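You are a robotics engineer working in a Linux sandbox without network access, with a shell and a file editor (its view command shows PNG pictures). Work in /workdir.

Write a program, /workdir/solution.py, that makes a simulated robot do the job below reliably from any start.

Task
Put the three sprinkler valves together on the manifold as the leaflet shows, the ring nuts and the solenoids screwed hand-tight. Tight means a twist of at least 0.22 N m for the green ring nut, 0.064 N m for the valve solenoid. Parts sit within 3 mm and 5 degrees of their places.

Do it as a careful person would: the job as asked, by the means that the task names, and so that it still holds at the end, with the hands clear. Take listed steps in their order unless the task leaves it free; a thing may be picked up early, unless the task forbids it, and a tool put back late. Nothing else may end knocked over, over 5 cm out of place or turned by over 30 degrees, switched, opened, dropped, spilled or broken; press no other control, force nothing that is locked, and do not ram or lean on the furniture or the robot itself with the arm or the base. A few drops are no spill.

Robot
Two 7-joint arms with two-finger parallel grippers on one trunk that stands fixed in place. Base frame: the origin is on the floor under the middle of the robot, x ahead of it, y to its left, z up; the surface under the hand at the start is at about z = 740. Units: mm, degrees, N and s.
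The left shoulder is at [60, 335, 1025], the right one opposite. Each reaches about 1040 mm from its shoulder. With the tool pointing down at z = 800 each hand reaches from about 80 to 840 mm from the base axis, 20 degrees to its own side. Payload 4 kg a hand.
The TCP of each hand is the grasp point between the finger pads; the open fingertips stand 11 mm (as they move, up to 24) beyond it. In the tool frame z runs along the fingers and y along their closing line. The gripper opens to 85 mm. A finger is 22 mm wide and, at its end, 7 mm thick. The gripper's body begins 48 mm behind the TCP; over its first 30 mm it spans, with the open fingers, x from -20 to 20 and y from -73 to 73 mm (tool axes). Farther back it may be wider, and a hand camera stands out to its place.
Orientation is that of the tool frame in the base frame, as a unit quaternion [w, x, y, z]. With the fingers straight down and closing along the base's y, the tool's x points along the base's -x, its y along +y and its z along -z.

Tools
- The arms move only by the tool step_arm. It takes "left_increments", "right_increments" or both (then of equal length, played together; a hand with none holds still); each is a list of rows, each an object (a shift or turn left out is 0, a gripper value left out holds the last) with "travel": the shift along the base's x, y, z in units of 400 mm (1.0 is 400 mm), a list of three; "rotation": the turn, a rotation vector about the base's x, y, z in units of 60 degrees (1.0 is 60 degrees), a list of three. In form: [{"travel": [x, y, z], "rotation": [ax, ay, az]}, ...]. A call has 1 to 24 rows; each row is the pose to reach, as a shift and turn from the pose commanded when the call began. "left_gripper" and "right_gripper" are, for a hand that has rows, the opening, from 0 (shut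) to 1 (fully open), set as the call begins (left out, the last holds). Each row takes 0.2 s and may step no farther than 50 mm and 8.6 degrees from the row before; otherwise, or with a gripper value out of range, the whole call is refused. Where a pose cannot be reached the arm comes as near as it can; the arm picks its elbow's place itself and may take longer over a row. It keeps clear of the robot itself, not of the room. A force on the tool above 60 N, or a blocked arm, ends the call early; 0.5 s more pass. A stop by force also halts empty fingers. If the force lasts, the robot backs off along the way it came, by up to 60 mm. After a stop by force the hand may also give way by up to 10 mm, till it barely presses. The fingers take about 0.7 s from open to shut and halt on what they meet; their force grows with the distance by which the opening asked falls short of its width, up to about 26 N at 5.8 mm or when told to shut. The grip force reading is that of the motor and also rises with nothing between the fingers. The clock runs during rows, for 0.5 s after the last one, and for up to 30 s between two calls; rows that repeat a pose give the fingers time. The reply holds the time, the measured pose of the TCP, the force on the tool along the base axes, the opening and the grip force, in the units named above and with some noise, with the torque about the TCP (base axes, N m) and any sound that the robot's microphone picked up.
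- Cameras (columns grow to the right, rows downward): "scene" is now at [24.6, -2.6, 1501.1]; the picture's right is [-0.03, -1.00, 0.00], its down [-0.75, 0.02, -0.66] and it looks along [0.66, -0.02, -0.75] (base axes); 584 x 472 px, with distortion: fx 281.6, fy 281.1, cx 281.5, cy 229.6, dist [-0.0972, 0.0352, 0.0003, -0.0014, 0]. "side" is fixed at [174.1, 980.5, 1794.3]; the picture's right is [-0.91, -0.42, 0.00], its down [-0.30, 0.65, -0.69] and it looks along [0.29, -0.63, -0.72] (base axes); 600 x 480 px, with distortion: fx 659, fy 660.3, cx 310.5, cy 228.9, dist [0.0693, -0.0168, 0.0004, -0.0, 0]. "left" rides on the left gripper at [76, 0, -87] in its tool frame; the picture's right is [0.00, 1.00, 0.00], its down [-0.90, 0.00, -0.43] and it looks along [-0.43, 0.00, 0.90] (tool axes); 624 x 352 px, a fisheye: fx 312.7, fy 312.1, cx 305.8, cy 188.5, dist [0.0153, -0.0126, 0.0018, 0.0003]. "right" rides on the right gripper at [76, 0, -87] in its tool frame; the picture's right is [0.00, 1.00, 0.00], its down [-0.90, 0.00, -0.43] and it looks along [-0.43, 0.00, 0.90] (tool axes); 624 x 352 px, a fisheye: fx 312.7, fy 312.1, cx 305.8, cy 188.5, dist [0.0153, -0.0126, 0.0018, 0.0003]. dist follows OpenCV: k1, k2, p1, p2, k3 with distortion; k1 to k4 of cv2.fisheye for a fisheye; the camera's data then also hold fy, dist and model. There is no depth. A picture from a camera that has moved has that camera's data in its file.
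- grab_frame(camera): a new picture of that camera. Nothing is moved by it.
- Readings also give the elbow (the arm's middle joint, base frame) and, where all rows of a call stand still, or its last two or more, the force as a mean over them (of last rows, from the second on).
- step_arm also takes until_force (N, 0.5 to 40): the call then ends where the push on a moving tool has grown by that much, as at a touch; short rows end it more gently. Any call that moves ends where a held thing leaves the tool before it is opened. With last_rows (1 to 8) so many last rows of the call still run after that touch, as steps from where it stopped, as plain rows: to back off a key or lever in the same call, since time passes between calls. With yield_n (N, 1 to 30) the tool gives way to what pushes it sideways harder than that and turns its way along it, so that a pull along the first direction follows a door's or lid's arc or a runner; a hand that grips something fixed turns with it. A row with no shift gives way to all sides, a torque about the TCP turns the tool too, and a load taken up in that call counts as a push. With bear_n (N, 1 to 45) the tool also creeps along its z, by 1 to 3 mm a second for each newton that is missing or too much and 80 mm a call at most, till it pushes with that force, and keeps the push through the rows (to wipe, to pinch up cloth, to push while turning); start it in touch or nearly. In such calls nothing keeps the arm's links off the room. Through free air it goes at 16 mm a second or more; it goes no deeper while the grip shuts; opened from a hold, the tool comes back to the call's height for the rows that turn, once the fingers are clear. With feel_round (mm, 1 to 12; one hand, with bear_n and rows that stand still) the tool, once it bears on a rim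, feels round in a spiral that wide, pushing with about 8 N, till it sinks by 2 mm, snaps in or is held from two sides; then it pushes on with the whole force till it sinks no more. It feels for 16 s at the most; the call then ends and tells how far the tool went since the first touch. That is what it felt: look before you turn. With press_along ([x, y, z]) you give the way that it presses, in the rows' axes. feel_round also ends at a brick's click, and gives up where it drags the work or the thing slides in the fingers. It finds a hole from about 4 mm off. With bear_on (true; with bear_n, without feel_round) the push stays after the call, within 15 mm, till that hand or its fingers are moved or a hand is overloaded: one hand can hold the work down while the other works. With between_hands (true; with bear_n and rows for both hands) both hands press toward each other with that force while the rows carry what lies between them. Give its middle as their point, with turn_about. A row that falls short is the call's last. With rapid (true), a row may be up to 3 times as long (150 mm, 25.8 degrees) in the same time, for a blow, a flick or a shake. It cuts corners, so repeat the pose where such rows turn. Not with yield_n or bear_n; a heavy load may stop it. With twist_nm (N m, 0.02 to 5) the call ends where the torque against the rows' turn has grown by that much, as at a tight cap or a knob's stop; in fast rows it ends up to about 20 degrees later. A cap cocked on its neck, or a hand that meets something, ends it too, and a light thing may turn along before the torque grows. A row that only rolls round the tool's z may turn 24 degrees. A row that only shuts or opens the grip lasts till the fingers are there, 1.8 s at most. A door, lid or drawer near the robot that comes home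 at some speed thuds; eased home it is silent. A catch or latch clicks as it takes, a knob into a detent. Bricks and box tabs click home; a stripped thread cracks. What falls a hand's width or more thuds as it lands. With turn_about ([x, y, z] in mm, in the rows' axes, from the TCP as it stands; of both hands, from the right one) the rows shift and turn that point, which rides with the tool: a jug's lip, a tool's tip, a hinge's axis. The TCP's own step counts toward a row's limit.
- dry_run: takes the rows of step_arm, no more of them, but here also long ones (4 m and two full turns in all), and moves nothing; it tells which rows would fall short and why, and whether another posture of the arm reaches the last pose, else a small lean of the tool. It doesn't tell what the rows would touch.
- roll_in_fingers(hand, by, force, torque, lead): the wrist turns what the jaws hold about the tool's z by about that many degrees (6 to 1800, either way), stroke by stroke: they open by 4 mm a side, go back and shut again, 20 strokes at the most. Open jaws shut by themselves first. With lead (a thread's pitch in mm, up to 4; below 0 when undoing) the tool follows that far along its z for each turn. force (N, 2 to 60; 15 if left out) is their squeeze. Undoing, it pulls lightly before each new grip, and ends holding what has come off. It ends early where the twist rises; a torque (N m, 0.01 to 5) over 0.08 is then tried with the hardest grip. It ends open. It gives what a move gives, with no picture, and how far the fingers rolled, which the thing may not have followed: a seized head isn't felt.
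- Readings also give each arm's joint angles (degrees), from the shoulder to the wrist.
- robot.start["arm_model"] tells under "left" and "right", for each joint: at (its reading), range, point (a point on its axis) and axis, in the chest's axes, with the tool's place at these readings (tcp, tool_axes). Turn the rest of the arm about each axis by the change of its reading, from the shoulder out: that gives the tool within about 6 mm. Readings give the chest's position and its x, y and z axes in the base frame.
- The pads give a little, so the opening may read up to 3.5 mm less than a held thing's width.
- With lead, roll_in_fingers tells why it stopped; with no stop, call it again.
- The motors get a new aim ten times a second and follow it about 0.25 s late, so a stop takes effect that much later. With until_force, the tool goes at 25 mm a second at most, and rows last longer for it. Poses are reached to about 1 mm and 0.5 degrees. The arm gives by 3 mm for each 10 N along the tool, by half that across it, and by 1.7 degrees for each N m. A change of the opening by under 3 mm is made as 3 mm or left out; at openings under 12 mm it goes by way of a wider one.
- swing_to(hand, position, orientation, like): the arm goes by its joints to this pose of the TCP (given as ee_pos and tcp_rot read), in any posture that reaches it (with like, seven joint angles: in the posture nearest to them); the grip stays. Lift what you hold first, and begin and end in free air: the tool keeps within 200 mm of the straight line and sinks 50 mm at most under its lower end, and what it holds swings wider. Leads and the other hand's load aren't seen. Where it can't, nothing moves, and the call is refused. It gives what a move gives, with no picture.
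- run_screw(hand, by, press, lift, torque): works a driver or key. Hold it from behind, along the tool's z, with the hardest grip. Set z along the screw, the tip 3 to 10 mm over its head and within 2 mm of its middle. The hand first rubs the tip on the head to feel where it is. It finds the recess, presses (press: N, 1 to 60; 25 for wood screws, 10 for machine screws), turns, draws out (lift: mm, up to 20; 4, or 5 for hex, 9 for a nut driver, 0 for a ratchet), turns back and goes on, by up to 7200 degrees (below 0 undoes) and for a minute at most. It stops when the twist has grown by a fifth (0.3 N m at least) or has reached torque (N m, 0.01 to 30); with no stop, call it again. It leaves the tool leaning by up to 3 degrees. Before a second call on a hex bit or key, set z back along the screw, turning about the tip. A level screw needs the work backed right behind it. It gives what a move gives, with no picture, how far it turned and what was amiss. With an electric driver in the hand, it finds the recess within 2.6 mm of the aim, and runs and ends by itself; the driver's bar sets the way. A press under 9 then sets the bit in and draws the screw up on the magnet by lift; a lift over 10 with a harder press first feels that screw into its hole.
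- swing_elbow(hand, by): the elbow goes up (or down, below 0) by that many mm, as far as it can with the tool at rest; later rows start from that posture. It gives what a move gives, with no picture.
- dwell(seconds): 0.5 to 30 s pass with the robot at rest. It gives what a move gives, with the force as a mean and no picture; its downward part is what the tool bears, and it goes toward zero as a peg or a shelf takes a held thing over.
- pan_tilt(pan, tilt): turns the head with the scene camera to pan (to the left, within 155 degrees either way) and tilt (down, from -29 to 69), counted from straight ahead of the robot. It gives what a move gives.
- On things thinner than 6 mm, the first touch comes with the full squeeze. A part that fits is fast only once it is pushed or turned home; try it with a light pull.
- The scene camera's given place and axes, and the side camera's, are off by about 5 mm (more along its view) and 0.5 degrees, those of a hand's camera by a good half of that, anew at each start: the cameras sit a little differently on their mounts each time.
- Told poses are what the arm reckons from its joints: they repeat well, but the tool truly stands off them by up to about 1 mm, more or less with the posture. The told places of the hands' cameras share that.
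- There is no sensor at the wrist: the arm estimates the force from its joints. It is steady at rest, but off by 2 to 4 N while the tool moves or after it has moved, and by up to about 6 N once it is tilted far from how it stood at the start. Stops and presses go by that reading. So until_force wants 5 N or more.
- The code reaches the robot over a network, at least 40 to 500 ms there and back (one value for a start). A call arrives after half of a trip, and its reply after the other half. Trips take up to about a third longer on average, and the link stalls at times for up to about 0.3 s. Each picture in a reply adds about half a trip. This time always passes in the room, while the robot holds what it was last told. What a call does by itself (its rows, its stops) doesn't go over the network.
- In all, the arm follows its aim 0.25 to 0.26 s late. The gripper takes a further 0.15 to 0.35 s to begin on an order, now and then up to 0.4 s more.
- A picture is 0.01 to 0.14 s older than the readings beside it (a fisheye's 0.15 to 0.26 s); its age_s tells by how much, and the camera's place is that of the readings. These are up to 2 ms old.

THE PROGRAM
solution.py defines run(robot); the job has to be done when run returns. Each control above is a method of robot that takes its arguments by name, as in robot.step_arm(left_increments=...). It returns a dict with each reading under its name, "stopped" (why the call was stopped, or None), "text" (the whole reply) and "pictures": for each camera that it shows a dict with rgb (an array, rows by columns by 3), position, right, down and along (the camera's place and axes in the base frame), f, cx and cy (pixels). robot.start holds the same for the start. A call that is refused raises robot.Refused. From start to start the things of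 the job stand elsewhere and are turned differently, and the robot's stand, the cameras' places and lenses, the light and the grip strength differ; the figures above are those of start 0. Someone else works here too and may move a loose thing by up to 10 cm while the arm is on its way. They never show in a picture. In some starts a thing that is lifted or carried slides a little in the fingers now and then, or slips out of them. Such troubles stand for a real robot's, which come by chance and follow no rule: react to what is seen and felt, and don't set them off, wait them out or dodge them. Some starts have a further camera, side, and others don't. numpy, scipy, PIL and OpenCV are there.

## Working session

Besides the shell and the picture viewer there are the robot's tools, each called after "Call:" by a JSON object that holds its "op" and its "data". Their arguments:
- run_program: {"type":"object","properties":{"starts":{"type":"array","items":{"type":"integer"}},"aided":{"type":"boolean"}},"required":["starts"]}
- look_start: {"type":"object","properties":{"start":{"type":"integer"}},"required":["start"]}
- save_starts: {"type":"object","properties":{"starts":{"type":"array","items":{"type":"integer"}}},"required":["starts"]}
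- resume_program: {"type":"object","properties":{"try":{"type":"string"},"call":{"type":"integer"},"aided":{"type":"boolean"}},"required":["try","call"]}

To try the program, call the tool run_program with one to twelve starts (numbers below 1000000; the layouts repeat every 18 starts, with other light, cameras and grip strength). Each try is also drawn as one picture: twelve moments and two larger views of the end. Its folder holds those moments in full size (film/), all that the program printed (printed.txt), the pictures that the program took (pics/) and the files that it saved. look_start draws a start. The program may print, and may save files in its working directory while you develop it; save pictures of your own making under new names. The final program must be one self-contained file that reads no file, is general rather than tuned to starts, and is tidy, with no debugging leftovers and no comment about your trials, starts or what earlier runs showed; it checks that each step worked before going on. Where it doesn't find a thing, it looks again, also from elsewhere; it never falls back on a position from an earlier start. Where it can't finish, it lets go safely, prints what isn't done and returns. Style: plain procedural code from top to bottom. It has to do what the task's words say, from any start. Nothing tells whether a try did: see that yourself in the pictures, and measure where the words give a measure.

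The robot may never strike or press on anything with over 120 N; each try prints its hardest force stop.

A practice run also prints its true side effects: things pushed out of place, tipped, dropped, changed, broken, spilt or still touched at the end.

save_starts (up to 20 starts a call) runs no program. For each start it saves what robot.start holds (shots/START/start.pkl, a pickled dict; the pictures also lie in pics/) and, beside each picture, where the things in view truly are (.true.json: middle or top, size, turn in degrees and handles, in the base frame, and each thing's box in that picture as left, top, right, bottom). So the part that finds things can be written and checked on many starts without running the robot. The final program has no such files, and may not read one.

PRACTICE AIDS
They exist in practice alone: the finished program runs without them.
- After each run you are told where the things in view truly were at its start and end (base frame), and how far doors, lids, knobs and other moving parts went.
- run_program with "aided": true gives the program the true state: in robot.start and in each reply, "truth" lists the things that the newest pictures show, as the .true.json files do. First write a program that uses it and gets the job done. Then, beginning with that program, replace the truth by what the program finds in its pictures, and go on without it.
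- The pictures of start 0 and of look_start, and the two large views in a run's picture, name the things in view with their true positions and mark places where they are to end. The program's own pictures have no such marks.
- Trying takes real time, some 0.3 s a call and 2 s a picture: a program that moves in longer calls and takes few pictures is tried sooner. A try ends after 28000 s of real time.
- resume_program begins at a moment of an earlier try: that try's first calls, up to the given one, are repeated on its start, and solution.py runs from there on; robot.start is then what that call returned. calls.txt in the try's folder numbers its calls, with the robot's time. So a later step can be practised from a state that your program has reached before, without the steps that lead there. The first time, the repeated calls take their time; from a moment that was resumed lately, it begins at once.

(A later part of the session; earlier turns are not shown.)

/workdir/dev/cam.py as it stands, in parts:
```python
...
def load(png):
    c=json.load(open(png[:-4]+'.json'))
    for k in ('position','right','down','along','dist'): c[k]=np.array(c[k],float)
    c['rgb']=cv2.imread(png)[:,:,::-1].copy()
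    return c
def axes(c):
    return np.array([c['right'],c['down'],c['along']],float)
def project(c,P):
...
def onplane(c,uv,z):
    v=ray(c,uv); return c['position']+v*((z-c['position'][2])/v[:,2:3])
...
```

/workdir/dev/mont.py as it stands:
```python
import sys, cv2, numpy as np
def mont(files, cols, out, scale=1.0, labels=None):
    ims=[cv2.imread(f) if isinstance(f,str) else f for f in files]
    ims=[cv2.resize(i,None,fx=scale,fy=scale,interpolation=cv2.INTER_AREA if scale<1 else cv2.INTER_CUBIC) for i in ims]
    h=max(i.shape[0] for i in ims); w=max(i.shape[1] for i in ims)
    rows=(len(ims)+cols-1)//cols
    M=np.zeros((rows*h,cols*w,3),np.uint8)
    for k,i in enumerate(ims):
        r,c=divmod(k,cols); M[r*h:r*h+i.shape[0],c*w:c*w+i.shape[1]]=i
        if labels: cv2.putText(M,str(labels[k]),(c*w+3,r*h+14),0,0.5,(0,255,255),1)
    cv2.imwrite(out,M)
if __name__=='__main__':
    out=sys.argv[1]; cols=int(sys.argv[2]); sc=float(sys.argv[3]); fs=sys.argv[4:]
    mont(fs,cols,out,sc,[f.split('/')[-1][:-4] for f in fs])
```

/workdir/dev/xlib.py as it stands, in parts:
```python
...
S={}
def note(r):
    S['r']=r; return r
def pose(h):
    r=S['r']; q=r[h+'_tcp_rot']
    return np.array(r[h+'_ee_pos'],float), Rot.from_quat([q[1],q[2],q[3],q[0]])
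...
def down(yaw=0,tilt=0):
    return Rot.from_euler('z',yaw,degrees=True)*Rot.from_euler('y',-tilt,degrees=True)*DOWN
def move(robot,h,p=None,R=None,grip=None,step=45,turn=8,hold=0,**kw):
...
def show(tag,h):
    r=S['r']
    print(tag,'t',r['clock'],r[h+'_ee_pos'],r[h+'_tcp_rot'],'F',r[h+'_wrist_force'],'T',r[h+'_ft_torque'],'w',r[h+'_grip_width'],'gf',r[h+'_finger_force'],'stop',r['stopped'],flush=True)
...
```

```bash
cd /workdir; cat > dev/fit0.py <<'E'
import numpy as np, cv2
from scipy.optimize import least_squares
from scipy.spatial.transform import Rotation as Rot
from cam import *
a_=np.radians(25.5)
MOUNT=np.array([[0,1,0],[-np.cos(a_),0,-np.sin(a_)],[-np.sin(a_),0,np.cos(a_)]])
def corrected(c,e):
    d=dict(c); A=axes(c); T=A.T@MOUNT   # tool axes as columns
    d['position']=c['position']+T@e[:3]
    B=Rot.from_rotvec(T@np.radians(e[3:6])).apply(A)
    d['right'],d['down'],d['along']=B
    return d
def sample(img,uv):
    uv=uv.astype(np.float32)
    return cv2.remap(img,uv[...,0],uv[...,1],cv2.INTER_CUBIC,borderMode=cv2.BORDER_REPLICATE)
def find(c,P,T,span):
    if 'img' not in c: c['img']=cv2.GaussianBlur(c['rgb'].astype(np.float32),(0,0),0.7)
    u=project(c,P); t=project(c,P+0.1*T)-u; t/=np.linalg.norm(t,axis=1,keepdims=True)+1e-12
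    n=np.c_[t[:,1],-t[:,0]]
    s=np.arange(-span-0.5,span+0.51,0.25)
    v=sum(sample(c['img'],u[:,None]+s[None,:,None]*n[:,None]+k*t[:,None]) for k in (-1,0,1))/3
    g=np.linalg.norm(v[:,4:]-v[:,:-4],axis=2); s=s[2:-2]
    i=np.clip(g.argmax(1),1,len(s)-2); r=np.arange(len(u))
    a,b,d=g[r,i-1],g[r,i],g[r,i+1]
    off=s[i]+0.25*np.clip(0.5*(a-d)/(a-2*b+d-1e-9),-1,1)
    h,w=c['rgb'].shape[:2]
    ok=(b>=a)&(b>=d)&(b>4)&(u[:,0]>4)&(u[:,0]<w-5)&(u[:,1]>4)&(u[:,1]<h-5)
    ok&=~((u[:,1]>228)&(abs(u[:,0]-312)>95)&(abs(u[:,0]-312)<150+(u[:,1]-228)*1.2))
    return u+off[:,None]*n,n,ok
def seg(a,b,step=2.0,trim=1.5):
    a,b=np.array(a,float),np.array(b,float); L=np.linalg.norm(b-a); t=(b-a)/L
    return a,b
def rect(cx,hx,hy,n,m):
    P=[];T=[]
    for s in (-1,1):
        k=np.linspace(-.85,.85,n); P+=[np.c_[cx+k*hx,0*k+s*hy,0*k]]; T+=[np.tile([1.,0,0],(n,1))]
        k=np.linspace(-.85,.85,m); P+=[np.c_[cx+0*k+s*hx,k*hy,0*k]]; T+=[np.tile([0,1.,0],(m,1))]
    return np.vstack(P),np.vstack(T)
def rack(p):
    x,y,z,yaw,L,W,s,a=p
    parts=[rect(0,L/2,W/2,50,14)]+[rect(k*s,a/2,a/2,6,6) for k in (-1,0,1)]
    R=Rot.from_euler('z',yaw,degrees=True)
    return R.apply(np.vstack([q[0] for q in parts]))+[x,y,z],R.apply(np.vstack([q[1] for q in parts]))
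def draw(c,Ps,s=2,box=None):
    im=cv2.resize(c['rgb'][:,:,::-1],None,fx=s,fy=s,interpolation=cv2.INTER_CUBIC)
    for u in project(c,Ps): cv2.circle(im,(int((u[0]+.5)*s),int((u[1]+.5)*s)),0 if s<4 else 1,(0,255,255),-1)
    return im if box is None else im[box[1]*s:box[3]*s,box[0]*s:box[2]*s]
E
cat > dev/t1.py <<'E'
import re
from fit0 import *
np.set_printoptions(precision=2,suppress=True,linewidth=200)
ns=[25,27,30,32,35,37,40,42,44,48]
V=[load(f'../runs/004_start0/pics/{n:03d}_left.png') for n in ns]
c=V[0]
print(onplane(c,[(169,137),(449,137),(180,207),(439,206),(203,160),(230,185),(296,160),(322,185)],760))
L=[l for l in open('../runs/004_start0/printed.txt') if l.startswith(('cal'))]
for mode in ('cam','tool'):
    if mode=='tool':
        for l,c in zip(L,V):
            p=np.array(eval(re.findall(r'\[[^\]]*\]',l)[0])); c['position']=p+axes(c).T@MOUNT@[76.2,0,-87]
    x=np.r_[np.zeros(6),367,100,760,90,180,45,60,16]
    for span in (8,6,4,3,2,2):
        P,T=rack(x[6:]); M=[find(corrected(c,x[:6]),P,T,span) for c in V]
        def res(x):
            P,T=rack(x[6:])
            return np.concatenate([(((project(corrected(c,x[:6]),P)-q)*n).sum(1))[ok] for c,(q,n,ok) in zip(V,M)]+[[(x[2])*3]])
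        r=least_squares(res,x,loss='cauchy',f_scale=span/5); x=r.x
    print(mode,x,np.median(abs(r.fun)))
    for c in V:
        e=x[:6].copy()
        for it in range(2):
            P,T=rack(x[6:]); q,n,ok=find(corrected(c,e),P,T,2)
            r=least_squares(lambda d:((project(corrected(c,np.r_[d,x[3:6]]),P)-q)*n).sum(1)[ok],e[:3],loss='cauchy',f_scale=.4); e[:3]=r.x
        print(axes(c).T@MOUNT@(e[:3]-x[:3]),np.median(abs(r.fun)).round(2))
cv2.imwrite('m1.png',draw(corrected(V[0],x[:6]),P,3,(150,110,480,230)))
E
cd dev; python3 t1.py
```

```text
[[339.16  14.14 760.  ]
 [339.77 189.56 760.  ]
 [388.91  13.16 760.  ]
 [389.03 191.08 760.  ]
 [355.17  35.22 760.  ]
 [372.54  51.09 760.  ]
 [356.1   93.59 760.  ]
 [372.86 109.59 760.  ]]
cam [ -3.53 -20.35  -0.    -0.02   0.2  -14.63 364.89  99.82 757.29 104.45 179.4   49.99  59.78  16.99] 0.16959709527930453
[ 0.08 -0.22 -0.25] 0.14
[0.16 0.04 0.01] 0.12
[-0.02  0.2   0.06] 0.1
[ 0.02 -0.02  0.1 ] 0.12
[ 0.03 -0.23  0.28] 0.08
[-0.19  0.07 -0.18] 0.07
[ 0.21  0.25 -0.33] 0.12
[-0.08 -0.2  -0.16] 0.09
[-0.14 -0.12 -0.13] 0.08
[-0.03  0.27 -0.1 ] 0.08
tool [ -0.89   7.93   0.02   0.01   0.22   6.85 365.25 100.76 756.25  82.99 179.7   50.11  59.87  17.02] 0.18907244088682437
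[ 0.19 -0.04 -0.03] 0.11
[ 0.07 -0.17 -0.1 ] 0.12
[-0.14  0.06  0.04] 0.1
[ 0.2   0.7  -0.12] 0.1
[-0.13 -0.33 -0.12] 0.08
[ 0.15  0.34 -0.18] 0.08
[-0.04  0.02 -0.18] 0.12
[-0.29 -0.23  0.01] 0.09
[0.25 0.32 0.17] 0.08
[ 0.05  0.02 -0.08] 0.07
```

Call:
{"op": "save_starts", "data": {"starts": [18,19,20,21,22,23,24,25,1000,1001,1002,1003,54321,54322,777777,777778,999998,999999]}}

```text
shots/18: start.pkl, pics/000_scene.true.json, pics/000_right.true.json, pics/000_left.true.json, pics/000_side.true.json
shots/19: start.pkl, pics/000_scene.true.json, pics/000_right.true.json, pics/000_left.true.json, pics/000_side.true.json
shots/20: start.pkl, pics/000_scene.true.json, pics/000_right.true.json, pics/000_left.true.json, pics/000_side.true.json
shots/21: start.pkl, pics/000_scene.true.json, pics/000_right.true.json, pics/000_left.true.json, pics/000_side.true.json
shots/22: start.pkl, pics/000_scene.true.json, pics/000_right.true.json, pics/000_left.true.json, pics/000_side.true.json
shots/23: start.pkl, pics/000_scene.true.json, pics/000_right.true.json, pics/000_left.true.json, pics/000_side.true.json
shots/24: start.pkl, pics/000_scene.true.json, pics/000_right.true.json, pics/000_left.true.json, pics/000_side.true.json
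shots/25: start.pkl, pics/000_scene.true.json, pics/000_right.true.json, pics/000_left.true.json, pics/000_side.true.json
shots/1000: start.pkl, pics/000_scene.true.json, pics/000_right.true.json, pics/000_left.true.json, pics/000_side.true.json
shots/1001: start.pkl, pics/000_scene.true.json, pics/000_right.true.json, pics/000_left.true.json, pics/000_side.true.json
shots/1002: start.pkl, pics/000_scene.true.json, pics/000_right.true.json, pics/000_left.true.json, pics/000_side.true.json
shots/1003: start.pkl, pics/000_scene.true.json, pics/000_right.true.json, pics/000_left.true.json, pics/000_side.true.json
shots/54321: start.pkl, pics/000_scene.true.json, pics/000_right.true.json, pics/000_left.true.json, pics/000_side.true.json
shots/54322: start.pkl, pics/000_scene.true.json, pics/000_right.true.json, pics/000_left.true.json, pics/000_side.true.json
shots/777777: start.pkl, pics/000_scene.true.json, pics/000_right.true.json, pics/000_left.true.json, pics/000_side.true.json
shots/777778: start.pkl, pics/000_scene.true.json, pics/000_right.true.json, pics/000_left.true.json, pics/000_side.true.json
shots/999998: start.pkl, pics/000_scene.true.json, pics/000_right.true.json, pics/000_left.true.json, pics/000_side.true.json
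shots/999999: start.pkl, pics/000_scene.true.json, pics/000_right.true.json, pics/000_left.true.json, pics/000_side.true.json
```

```bash
cd /workdir; python3 - <<'E'
import sys,os,json,glob,pickle; sys.path.insert(0,'dev')
from mont import mont
ids=sorted(int(x) for x in os.listdir('shots'))
mont([f'shots/{i}/pics/000_{"left" if k%2 else "right"}.png' for k,i in enumerate(ids)],6,'dev/m1.png',0.5,ids)
for i in ids[18:]:
    d=pickle.load(open(f'shots/{i}/start.pkl','rb'))
    T=json.load(open(f'shots/{i}/pics/000_scene.true.json'))['things']
    print(i,i%18,list(d['pictures']),d['pictures']['left']['f'],[(t['centre'],t['yaw']) for t in T][:3])
E
```

```text
18 0 ['scene', 'right', 'left', 'side'] 312.7 [([551.0, 62.0, 773.0], 92.0), ([514.0, 290.0, 753.0], -30.0), ([590.0, 322.0, 749.0], -148.0)]
19 1 ['scene', 'right', 'left', 'side'] 312.7 [([480.0, 200.0, 773.0], -90.0), ([422.0, 447.0, 753.0], 149.0), ([621.0, 433.0, 749.0], -94.0)]
20 2 ['scene', 'right', 'left', 'side'] 312.7 [([510.0, 94.0, 773.0], 87.0), ([415.0, 415.0, 753.0], 96.0), ([421.0, 532.0, 749.0], 119.0)]
21 3 ['scene', 'right', 'left', 'side'] 312.7 [([465.0, 151.0, 773.0], -98.0), ([544.0, 523.0, 753.0], -91.0), ([599.0, 224.0, 749.0], 53.0)]
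22 4 ['scene', 'right', 'left', 'side'] 312.7 [([530.0, 150.0, 773.0], -90.0), ([411.0, 351.0, 753.0], -89.0), ([678.0, 221.0, 749.0], 70.0)]
23 5 ['scene', 'right', 'left', 'side'] 312.7 [([430.0, 250.0, 773.0], -90.0), ([306.0, 432.0, 753.0], 106.0), ([218.0, 419.0, 749.0], -4.0)]
24 6 ['scene', 'right', 'left', 'side'] 312.7 [([607.0, 245.0, 773.0], 77.0), ([633.0, 593.0, 753.0], 66.0), ([460.0, 600.0, 749.0], 164.0)]
25 7 ['scene', 'right', 'left', 'side'] 312.7 [([414.0, 148.0, 773.0], -93.0), ([446.0, 471.0, 753.0], 151.0), ([589.0, 363.0, 749.0], 105.0)]
1000 10 ['scene', 'right', 'left', 'side'] 312.7 [([499.0, 110.0, 773.0], -92.0), ([300.0, 178.0, 753.0], 156.0), ([501.0, 479.0, 749.0], 47.0)]
1001 11 ['scene', 'right', 'left', 'side'] 312.7 [([635.0, 76.0, 773.0], -90.0), ([516.0, 374.0, 753.0], -128.0), ([522.0, 145.0, 749.0], 71.0)]
1002 12 ['scene', 'right', 'left', 'side'] 312.7 [([580.0, 200.0, 773.0], -90.0), ([859.0, 417.0, 753.0], 136.0), ([585.0, 434.0, 749.0], -111.0)]
1003 13 ['scene', 'right', 'left', 'side'] 312.7 [([530.0, 200.0, 773.0], -90.0), ([557.0, 425.0, 753.0], -44.0), ([657.0, 234.0, 749.0], -8.0)]
54321 15 ['scene', 'right', 'left', 'side'] 312.7 [([439.0, 176.0, 773.0], -106.0), ([253.0, 480.0, 753.0], -104.0), ([255.0, 384.0, 749.0], -20.0)]
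54322 16 ['scene', 'right', 'left', 'side'] 312.7 [([480.0, 200.0, 773.0], -90.0), ([562.0, 472.0, 753.0], 108.0), ([555.0, 554.0, 749.0], 15.0)]
777777 15 ['scene', 'right', 'left', 'side'] 312.7 [([439.0, 176.0, 773.0], -106.0), ([253.0, 481.0, 753.0], -104.0), ([255.0, 384.0, 749.0], -20.0)]
777778 16 ['scene', 'right', 'left', 'side'] 312.7 [([480.0, 200.0, 773.0], -90.0), ([562.0, 472.0, 753.0], 108.0), ([555.0, 554.0, 749.0], 15.0)]
999998 8 ['scene', 'right', 'left', 'side'] 312.7 [([613.0, 102.0, 773.0], -84.0), ([685.0, 337.0, 753.0], 19.0), ([474.0, 245.0, 749.0], 157.0)]
999999 9 ['scene', 'right', 'left', 'side'] 312.7 [([571.0, 20.0, 773.0], -89.0), ([509.0, 362.0, 753.0], 31.0), ([643.0, 294.0, 749.0], -17.0)]
```

View /workdir/dev/m1.png

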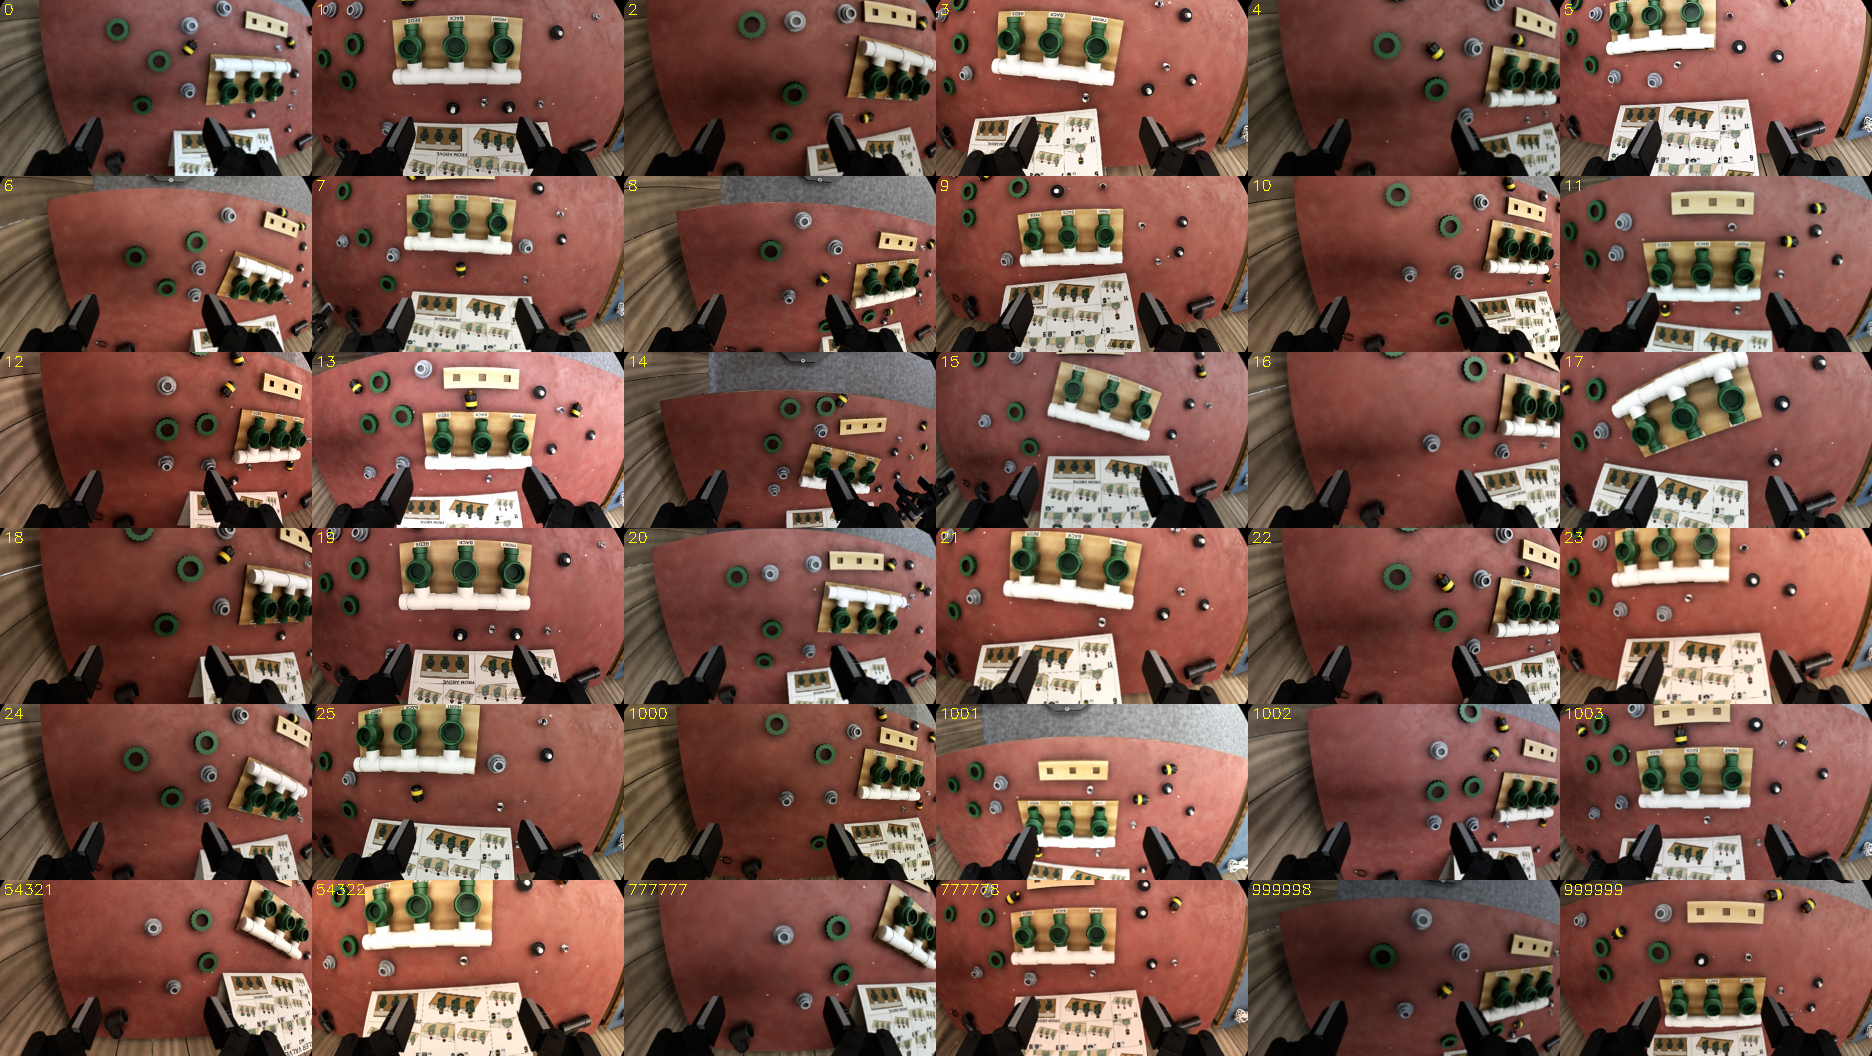

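```bash
cd /workdir/dev; cat >> fit0.py <<'E'
def revolve(rings,o,C,n=48,axis=(0,0,1)):
    """rings: (z0,z1,ro,ri); returns P,T,visible"""
    a=np.arange(n)*2*np.pi/n; cs=np.c_[np.cos(a),np.sin(a),0*a]; tn=np.c_[-np.sin(a),np.cos(a),0*a]
    R=Rot.align_vectors([axis],[[0,0,1]])[0]
    c=R.inv().apply(C-o); P=[];T=[]
    for z0,z1,ro,ri in rings:
        for r,z in ((ro,z1),(ro,z0),(ri,z1)):
            if r>0: P.append(cs*r+[0,0,z]); T.append(tn)
        d=np.hypot(c[0],c[1]); ph=np.arctan2(c[1],c[0]); dl=np.arccos(min(ro/d,1))
        for s in (-1,1):
            k=np.linspace(0.15,0.85,4); P.append(np.c_[0*k+ro*np.cos(ph+s*dl),0*k+ro*np.sin(ph+s*dl),z0+k*(z1-z0)]); T.append(np.tile([0,0,1.],(4,1)))
    P=np.vstack(P);T=np.vstack(T)
    v=c-P; v/=np.linalg.norm(v,axis=1,keepdims=True)
    Q=P[:,None]+v[:,None]*np.arange(0.7,60,0.7)[None,:,None]; r=np.hypot(Q[...,0],Q[...,1]); z=Q[...,2]
    hid=np.zeros(len(P),bool)
    for z0,z1,ro,ri in rings: hid|=((z>z0+.01)&(z<z1-.01)&(r<ro-.05)&(r>ri+.05-(ri==0))).any(1)
    return R.apply(P)+o,R.apply(T),~hid
E
cat > t2.py <<'E'
from fit0 import *
from mont import mont
np.set_printoptions(precision=2,suppress=True,linewidth=200)
ld=lambda n,r='004': load(f'../runs/{r}_start0/pics/{n:03d}_left.png')
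V=[ld(n) for n in [25,27,30,32,35,37,40,42,44,48,60,63,119,121]]+[ld(n,'003') for n in (46,51)]
x=np.r_[-1.9,0,0,0,0.2,0,365,100,757,90,180,50,60,17]
for span in (8,6,4,3,2,2):
    P,T=rack(x[6:]); M=[find(corrected(c,x[:6]),P,T,span) for c in V]
    def res(x):
        P,T=rack(x[6:])
        return np.concatenate([(((project(corrected(c,x[:6]),P)-q)*n).sum(1))[ok] for c,(q,n,ok) in zip(V,M)]+[[(x[2])*3]])
    r=least_squares(res,x,loss='cauchy',f_scale=span/5); x=r.x
print(x,np.median(abs(r.fun))); E=x[:6]
def geo(name,views,f,p0,box=60):
    p=np.array(p0,float); views=[corrected(c,E) for c in views]
    for span in (4,3,2,2,1.5,1.5):
        M=[]
        for c in views:
            P,T,vis=revolve(*f(p),c['position']); q,n,ok=find(c,P,T,span); M.append((q,n,ok&vis))
        def res(p):
            return np.concatenate([((project(c,revolve(*f(p),c['position'])[0])-q)*n).sum(1)[ok] for c,(q,n,ok) in zip(views,M)]+[(p-p0)*0.05])
        r=least_squares(res,p,loss='cauchy',f_scale=span/5,diff_step=1e-5,max_nfev=8); p=r.x
    print(name,p,np.median(abs(r.fun)))
    out=[]
    for c in views[:2]:
        P,T,vis=revolve(*f(p),c['position']); u=project(c,P[vis]).mean(0).astype(int)
        out.append(draw(c,P[vis],4,(max(u[0]-50,0),max(u[1]-50,0),u[0]+50,u[1]+50)))
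    return out
O=[]
O+=geo('valve',[ld(n) for n in (53,60,56,63)],lambda p:([(-p[5],0,p[3],p[4]),(-p[5]-1,-p[5],p[3],p[6])],p[:3]),[572,63,806,22.5,19,9,15])
O+=geo('dia',[ld(n) for n in (70,95,72,53,60)],lambda p:([(p[2]-3.5,p[2],p[3],0),(p[2],p[4],p[5],0)],np.r_[p[:2],740]),[514,290,11.5,18.5,26,6])
O+=geo('bon',[ld(n) for n in (25,35,27,37,48,40)],lambda p:([(p[2]-4,p[2],p[3],0),(p[2],p[4],p[5],0),(p[4],p[6],p[7],p[8])],np.r_[p[:2],740]),[345,-60,9,22.5,24,16.5,33,12.5,7.5])
mont(O,3,'m1.png')
E
python3 t2.py
```

```text
[ -0.44  -1.55  -0.01   0.01   0.23  -0.2  364.82 100.15 756.52  90.05 180.01  50.13  60.01  17.07] 0.18038403135085562
valve [568.52  63.09 806.03  21.29  19.33   6.2   17.27] 0.5283579646129586
dia [513.73 290.02  10.73  18.46  23.18   6.07] 0.23457209184900632
bon [344.79 -59.86   8.97  22.5   21.69  16.38  31.76  12.4    7.91] 0.2429506188465129
```

View /workdir/dev/m1.png

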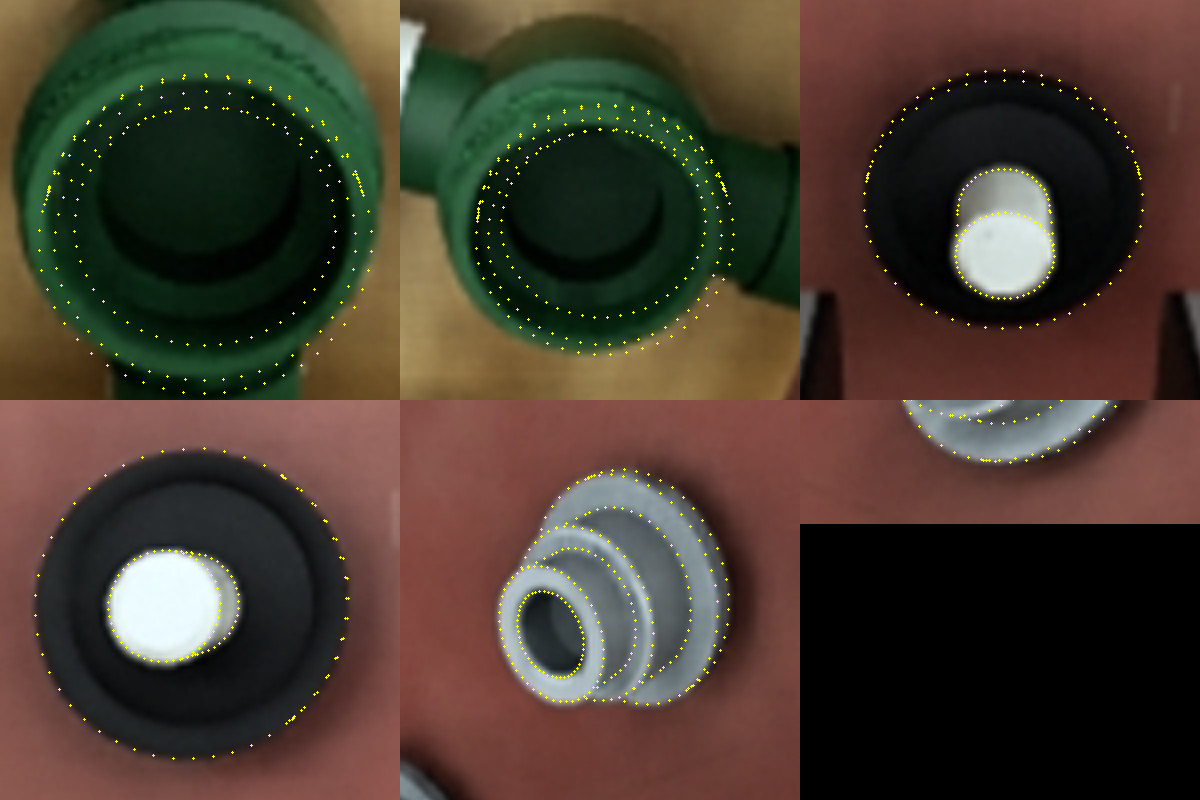

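```bash
cd /workdir/dev; python3 - <<'E'
s=open('t2.py').read()
s=s[:s.index('O=[]')]+'''
O=[]
E[2]=-1.0
f=lambda p:([(-p[5],0,p[3],p[4]),(-p[5]-p[7],-p[5],p[3]-3,p[6])],p[:3])
O+=geo('valve',[ld(n) for n in (53,60,56,63)],f,[566,63,806,23,19,10,14,10])
geo('valve',[ld(n) for n in (53,60,56,63)],f,[569,-32,806,23,19,10,14,10])
geo('valve',[ld(n) for n in (53,60,56,63)],f,[563,157,806,23,19,10,14,10])
O+=geo('nut',[ld(n) for n in (179,182)],lambda p:([(0,p[5],p[3],p[4])],p[:3]),[450,-80,1025,29,18,18])[:1]
def crop(c,P,s=4,h=50):
    u=project(corrected(c,E),np.array(P,float)).astype(int); i=c['rgb'][max(0,u[1]-h):u[1]+h,max(0,u[0]-h):u[0]+h,::-1]
    return cv2.resize((255*(i/255.)**.6).astype('uint8'),None,fx=s,fy=s,interpolation=cv2.INTER_CUBIC)
O+=[crop(ld(27),[404,223,754],5,40),crop(ld(119),[404,223,754],4,50),crop(ld(95),[590,322,749],8,25),crop(ld(30),[430,165,749],8,25),crop(ld(155),[450,-80,1020],8,25)]
mont(O,4,'m1.png')
# ortho of the solenoid in its own axis plane
c=corrected(ld(27),E); g=np.arange(-35,35,0.125); U,W=np.meshgrid(g,g[100:-100]); a=np.radians(-44)
P=np.stack([404+U*np.cos(a)-W*np.sin(a),223+U*np.sin(a)+W*np.cos(a),754+0*U],-1)
im=sample(c['rgb'],project(c,P))[:,:,::-1]; im=(255*(im/255.)**.6).astype('uint8').copy()
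for k in range(-30,31,5): cv2.line(im,(int((k+35)*8),0),(int((k+35)*8),20 if k%10 else 40),(255,255,255)); cv2.line(im,(0,int((k+22.5)*8)),(20,int((k+22.5)*8)),(255,255,255))
M=cv2.imread('m1.png'); M=np.vstack([M,np.zeros((360,M.shape[1],3),'uint8')]); M[-360:,:560]=im[:360]
c=corrected(ld(31,'003'),E); g=np.arange(-200,200,0.4); U,W=np.meshgrid(g,g[50:-50:1]); 
cv2.imwrite('m1.png',M); print(c['position'])
'''
open('t3.py','w').write(s)
E
python3 t3.py
```

```text
[ -0.44  -1.55  -0.01   0.01   0.23  -0.2  364.82 100.15 756.52  90.05 180.01  50.13  60.01  17.07] 0.18038403135085562
valve [565.33  62.57 806.28  22.12  19.45  11.53  13.94   7.93] 0.2638197178979057
valve [568.92 -32.   806.52  22.07  19.4   11.2   13.98  15.62] 0.2500113846063676
valve [561.63 157.19 806.31  22.02  19.46  11.05  13.83   8.96] 0.16695457427570512
nut [ 450.6   -81.42 1024.6    30.41   18.     17.99] 0.2560520344218472
[485.34  59.45 947.5 ]
```

View /workdir/dev/m1.png

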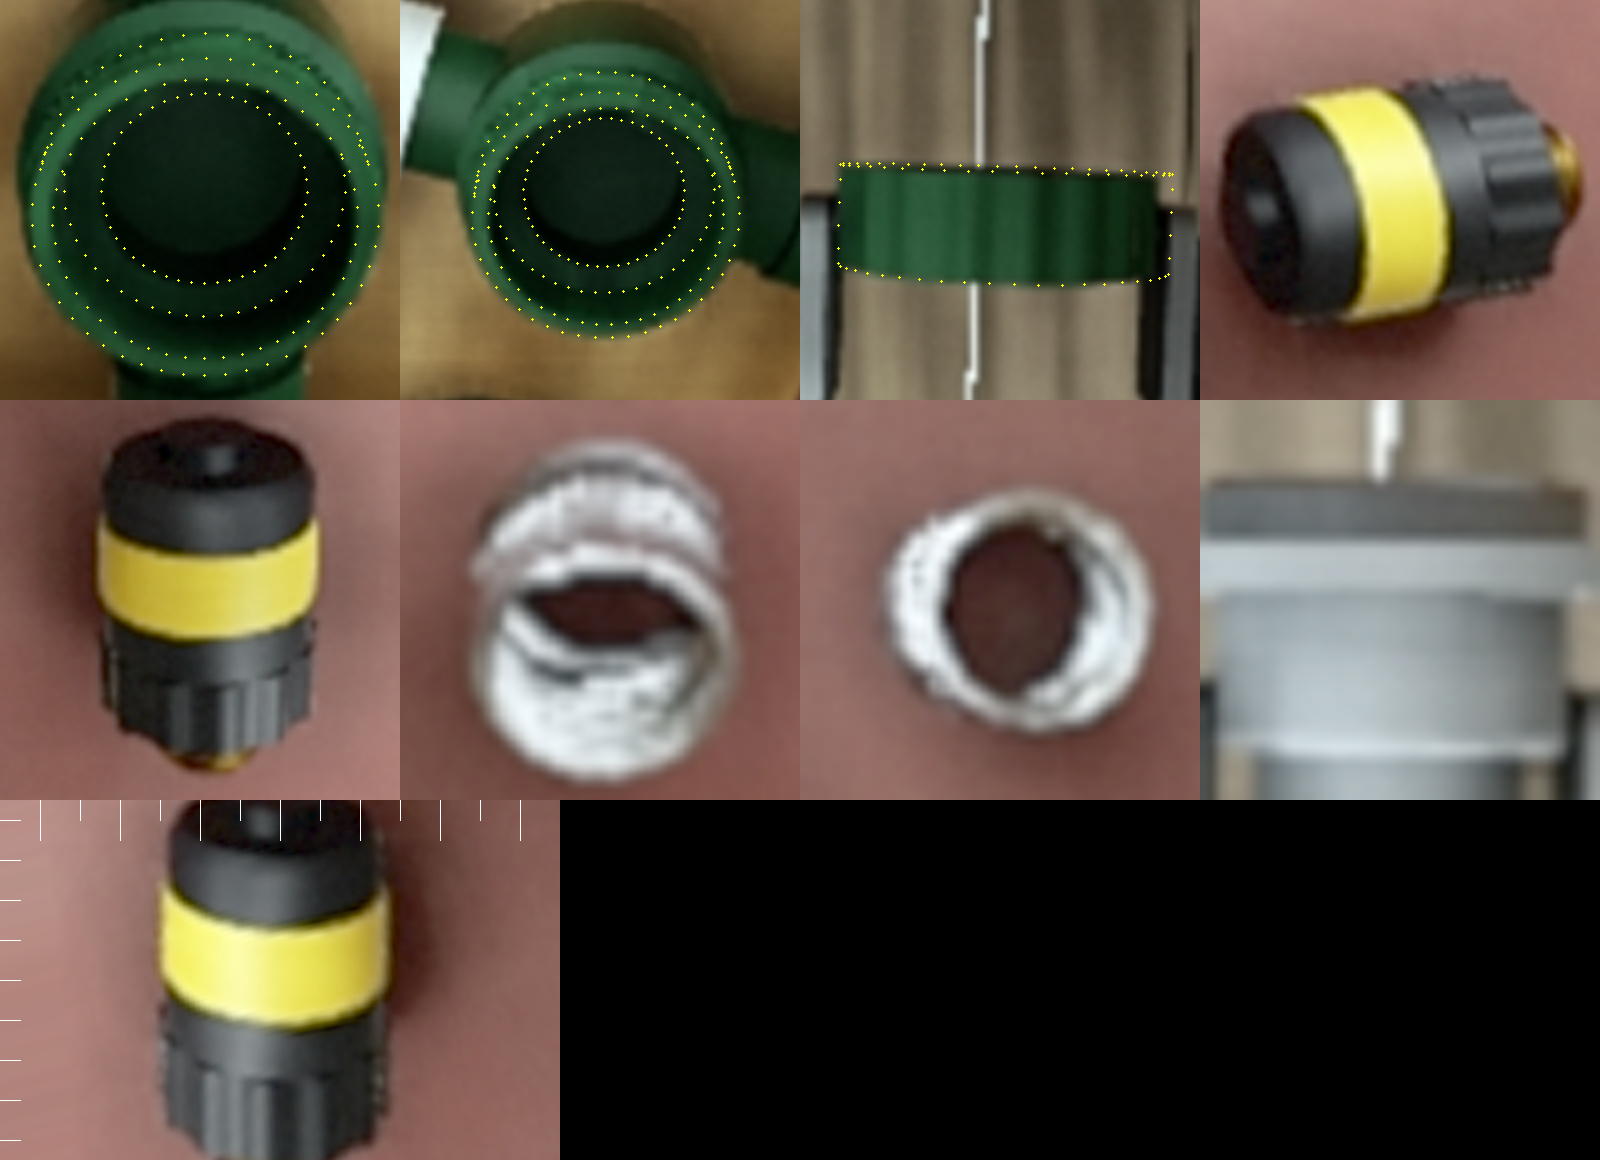

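```bash
cd /workdir; cat >> dev/xlib.py <<'E'
def truth(robot,cam,name,near=None):
    r=robot.grab_frame(camera=cam)
    for t in r.get('truth',{}).get('things',[]) if isinstance(r.get('truth'),dict) else r.get('truth',[]):
        if name in t['name'] and (near is None or np.hypot(t['centre'][0]-near[0],t['centre'][1]-near[1])<45):
            print('   TRUTH',{k:v for k,v in t.items() if k not in('box','size')},flush=True)
def fine(robot,h,p,R,tol=0.25,n=4):
    for k in range(n):
        move(robot,h,p,R,step=15,hold=2)
        e=pose(h)[0]-p
        print('   fine',e.round(2),np.degrees((pose(h)[1]*R.inv()).as_rotvec()).round(2))
        if np.linalg.norm(e[:2])<tol: break
def say(r):
    print('   TEXT',[l for l in r['text'].split('\n') if not l.startswith(('left_','right_','chest','head','clock'))], 'STOP',r['stopped'],flush=True)
E
cat > dev/e3.py <<'E'
def run(robot):
    note(robot.start)
    h='left'; R=down(0)
    move(robot,'right',[400,-400,1072])
    move(robot,h,[514,290,850],R,grip=0.35,hold=2); show('a',h)
    for k in range(3):
        note(robot.step_arm(left_increments=[{}]*2)); show('null',h)
    for d in (0.3,0.3,0.3,-0.3,-0.3,-0.3,1,1,-2):
        note(robot.step_arm(left_increments=[{'travel':[d/400,0,0]}]*2)); print(d,S['r']['left_ee_pos'],S['r']['left_tcp_rot'])
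    V=np.array([568.9,-32.0,0])
    def pick(p,g):
        p=np.array(p,float)
        move(robot,h,[p[0],p[1],900],R,grip=g); move(robot,h,p+[0,0,25],R); fine(robot,h,p,R)
        move(robot,h,grip=0,hold=4); show('grip',h); move(robot,h,[p[0],p[1],910],R)
    def put(z,name):
        move(robot,h,V+[0,0,910],R); fine(robot,h,V+[0,0,z+25],R); truth(robot,h,name,V)
        say(move(robot,h,V+[0,0,z-4],R,step=3,until_force=7)); show('put',h); truth(robot,h,name,V)
    pick([514,290,783],0.35); put(829.7,'diaph')
    move(robot,h,grip=0.22,hold=3); move(robot,h,V+[0,0,880],R); truth(robot,h,'diaph',V)
    pick([590,322,773],0.4); put(831,'spring')
    move(robot,h,grip=0.3,hold=3); move(robot,h,V+[0,0,880],R); truth(robot,h,'spring',V)
    pick([345,-60,776],0.65); put(837,'bonnet')
    move(robot,h,grip=0.55,hold=3); move(robot,h,V+[0,0,890],R); truth(robot,h,'bonnet',V)
    move(robot,h,[450,300,950],R)
    h='right'; R=down(90)
    move(robot,h,[500,-233,950],R)
    pick([500,-233,763],1); put(822,'nut')
E
cat dev/xlib.py dev/e3.py > solution.py
```

```text
(no output)
```

Call:
{"op": "run_program", "data": {"starts": [0], "aided": true}}

```text
start 0: the program ran to its end; ended at 212 s after 143 calls; force stops 0; side effects: none; picture: runs/006_start0/film.png
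truly, at the start (base frame, mm): sprinkler manifold middle [551.0, 62.0, 773.0], turned 92.0 degrees; valve diaphragm middle [514.0, 290.0, 753.0], turned -30.0 degrees; valve spring middle [590.0, 322.0, 749.0], turned -148.0 degrees; valve bonnet middle [345.0, -60.0, 756.0], turned -176.0 degrees; valve diaphragm middle [781.0, 388.0, 753.0], turned 146.0 degrees; valve spring middle [430.0, 165.0, 749.0], turned 166.0 degrees; valve bonnet middle [403.0, -154.0, 756.0], turned -100.0 degrees; valve diaphragm middle [678.0, 109.0, 753.0], turned -14.0 degrees; valve spring middle [656.0, 330.0, 749.0], turned 119.0 degrees; valve bonnet middle [587.0, -146.0, 756.0], turned 110.0 degrees; green ring nut middle [500.0, -233.0, 749.0], turned 78.0 degrees; valve solenoid middle [461.0, -151.0, 754.0], turned -124.0 degrees; green ring nut middle [413.0, -340.0, 749.0], turned 122.0 degrees; valve solenoid middle [404.0, 223.0, 754.0], turned -44.0 degrees; green ring nut middle [636.0, -281.0, 749.0], turned -90.0 degrees; valve solenoid middle [330.0, 359.0, 754.0], turned -30.0 degrees
truly, at the end (base frame, mm): sprinkler manifold middle [550.0, 62.0, 773.0], turned 92.0 degrees; valve diaphragm middle [568.0, -33.0, 800.0], turned -31.0 degrees; valve spring middle [569.0, -33.0, 808.0], turned -147.0 degrees; valve bonnet middle [569.0, -33.0, 816.0], turned -175.0 degrees; valve diaphragm middle [781.0, 388.0, 753.0], turned 146.0 degrees; valve spring middle [430.0, 165.0, 749.0], turned 166.0 degrees; valve bonnet middle [403.0, -154.0, 756.0], turned -100.0 degrees; valve diaphragm middle [678.0, 109.0, 753.0], turned -14.0 degrees; valve spring middle [656.0, 330.0, 749.0], turned 119.0 degrees; valve bonnet middle [587.0, -146.0, 756.0], turned 110.0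 degrees; green ring nut middle [500.0, -233.0, 749.0], turned 78.0 degrees; valve solenoid middle [461.0, -151.0, 754.0], turned -124.0 degrees; green ring nut middle [413.0, -340.0, 749.0], turned 122.0 degrees; valve solenoid middle [404.0, 223.0, 754.0], turned -44.0 degrees; green ring nut middle [636.0, -281.0, 749.0], turned -90.0 degrees; valve solenoid middle [330.0, 359.0, 754.0], turned -30.0 degrees
, as far along as the tool got
put t 67.3 [568.8, -32.4, 832.2] [0.0, 0.0, 1.0, -0.001] F [-1.1, 0.8, 3.1] T [-0.04, 0.04, -0.05] w 17.1 gf 25.9 stop stopped in row 10 (left hand): the force on the tool changed by as much as was asked; the commanded pose now lies on the row's line, as far along as the tool got
   TRUTH {'name': 'valve spring', 'centre': [569.0, -33.0, 808.0], 'yaw': -147.0, 'tilt': 1, 'foot_top_z': [799.0, 817.0]}
   TRUTH {'name': 'valve spring', 'centre': [569.0, -33.0, 808.0], 'yaw': -147.0, 'tilt': 0, 'foot_top_z': [799.0, 817.0]}
   fine [-0.3  0.8 -0.1] [-0.11  0.34  0.11]
   fine [ 0.3 -0.5  0. ] [-0.11 -0.23  0.11]
   fine [ 0.  -0.1  0.4] [ 0.11 -0.34 -0.23]
grip t 82.8 [345.0, -60.2, 776.5] [0.003, 0.002, 1.0, 0.001] F [-0.5, 0.1, 2.4] T [0.03, 0.01, -0.04] w 32.9 gf 25.6 stop None
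   fine [-0.5 -0.4 -0.5] [-0.34  0.11  0.23]
   fine [-0.5  0.1  0.8] [ 0.23  0.   -0.34]
   fine [ 0.4 -0.5 -0.4] [-0.34  0.    0.23]
   fine [ 0.5  0.3 -0.8] [0.23 0.   0.23]
   TRUTH {'name': 'valve bonnet', 'centre': [569.0, -32.0, 842.0], 'yaw': -175.0, 'tilt': 0, 'foot_top_z': [825.0, 858.0]}
   TEXT ["left joints allow a turn about the tool's z of: [50.0, -350.0]"] STOP None
put t 96.6 [568.8, -32.1, 836.3] [0.0, 0.003, 1.0, 0.002] F [-2.9, 3.4, 3.9] T [-0.42, -0.23, -0.04] w 32.9 gf 26.0 stop None
   TRUTH {'name': 'valve bonnet', 'centre': [569.0, -33.0, 816.0], 'yaw': -175.0, 'tilt': 0, 'foot_top_z': [800.0, 833.0]}
   TRUTH {'name': 'valve bonnet', 'centre': [569.0, -33.0, 816.0], 'yaw': -175.0, 'tilt': 0, 'foot_top_z': [800.0, 833.0]}
   fine [-22.  -24.7 174.9] [  0.16  -0.49 -15.85]
   fine [-22.  -21.7 159.9] [  0.16  -0.98 -15.11]
   fine [-21.6 -20.  151.1] [  0.08  -1.06 -14.63]
   fine [-22.5 -18.1 143.9] [  0.08  -1.06 -14.06]
grip t 118.1 [477.5, -251.2, 907.0] [0.007, -0.615, 0.788, -0.005] F [0.8, -0.2, -0.3] T [-0.01, 0.2, 0.13] w 0.0 gf 16.1 stop None
   fine [ -82.  -185.2   56.6] [ -0.32  -1.14 -12.59]
   fine [ -78.4 -172.3   52.6] [ -0.16  -1.62 -12.09]
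   fine [ -75.4 -160.8   48.8] [ -0.16  -1.62 -11.61]
   fine [ -73.2 -154.    46.8] [ -0.24  -1.54 -11.61]
   TEXT ['right hand out of reach, approached as far as the arm can: row 2 (row 2: joint 6, 7 at its end (1 is at the shoulder); short by 4.0 mm and 1.0 degrees)', "right joints allow a turn about the tool's z of: [350.0, 0.0]"] STOP None
put t 210.9 [526.9, -85.7, 833.4] [-0.013, -0.609, 0.793, -0.008] F [1.5, -1.4, -0.3] T [0.19, 0.21, -0.06] w 0.0 gf 15.7 stop None
```

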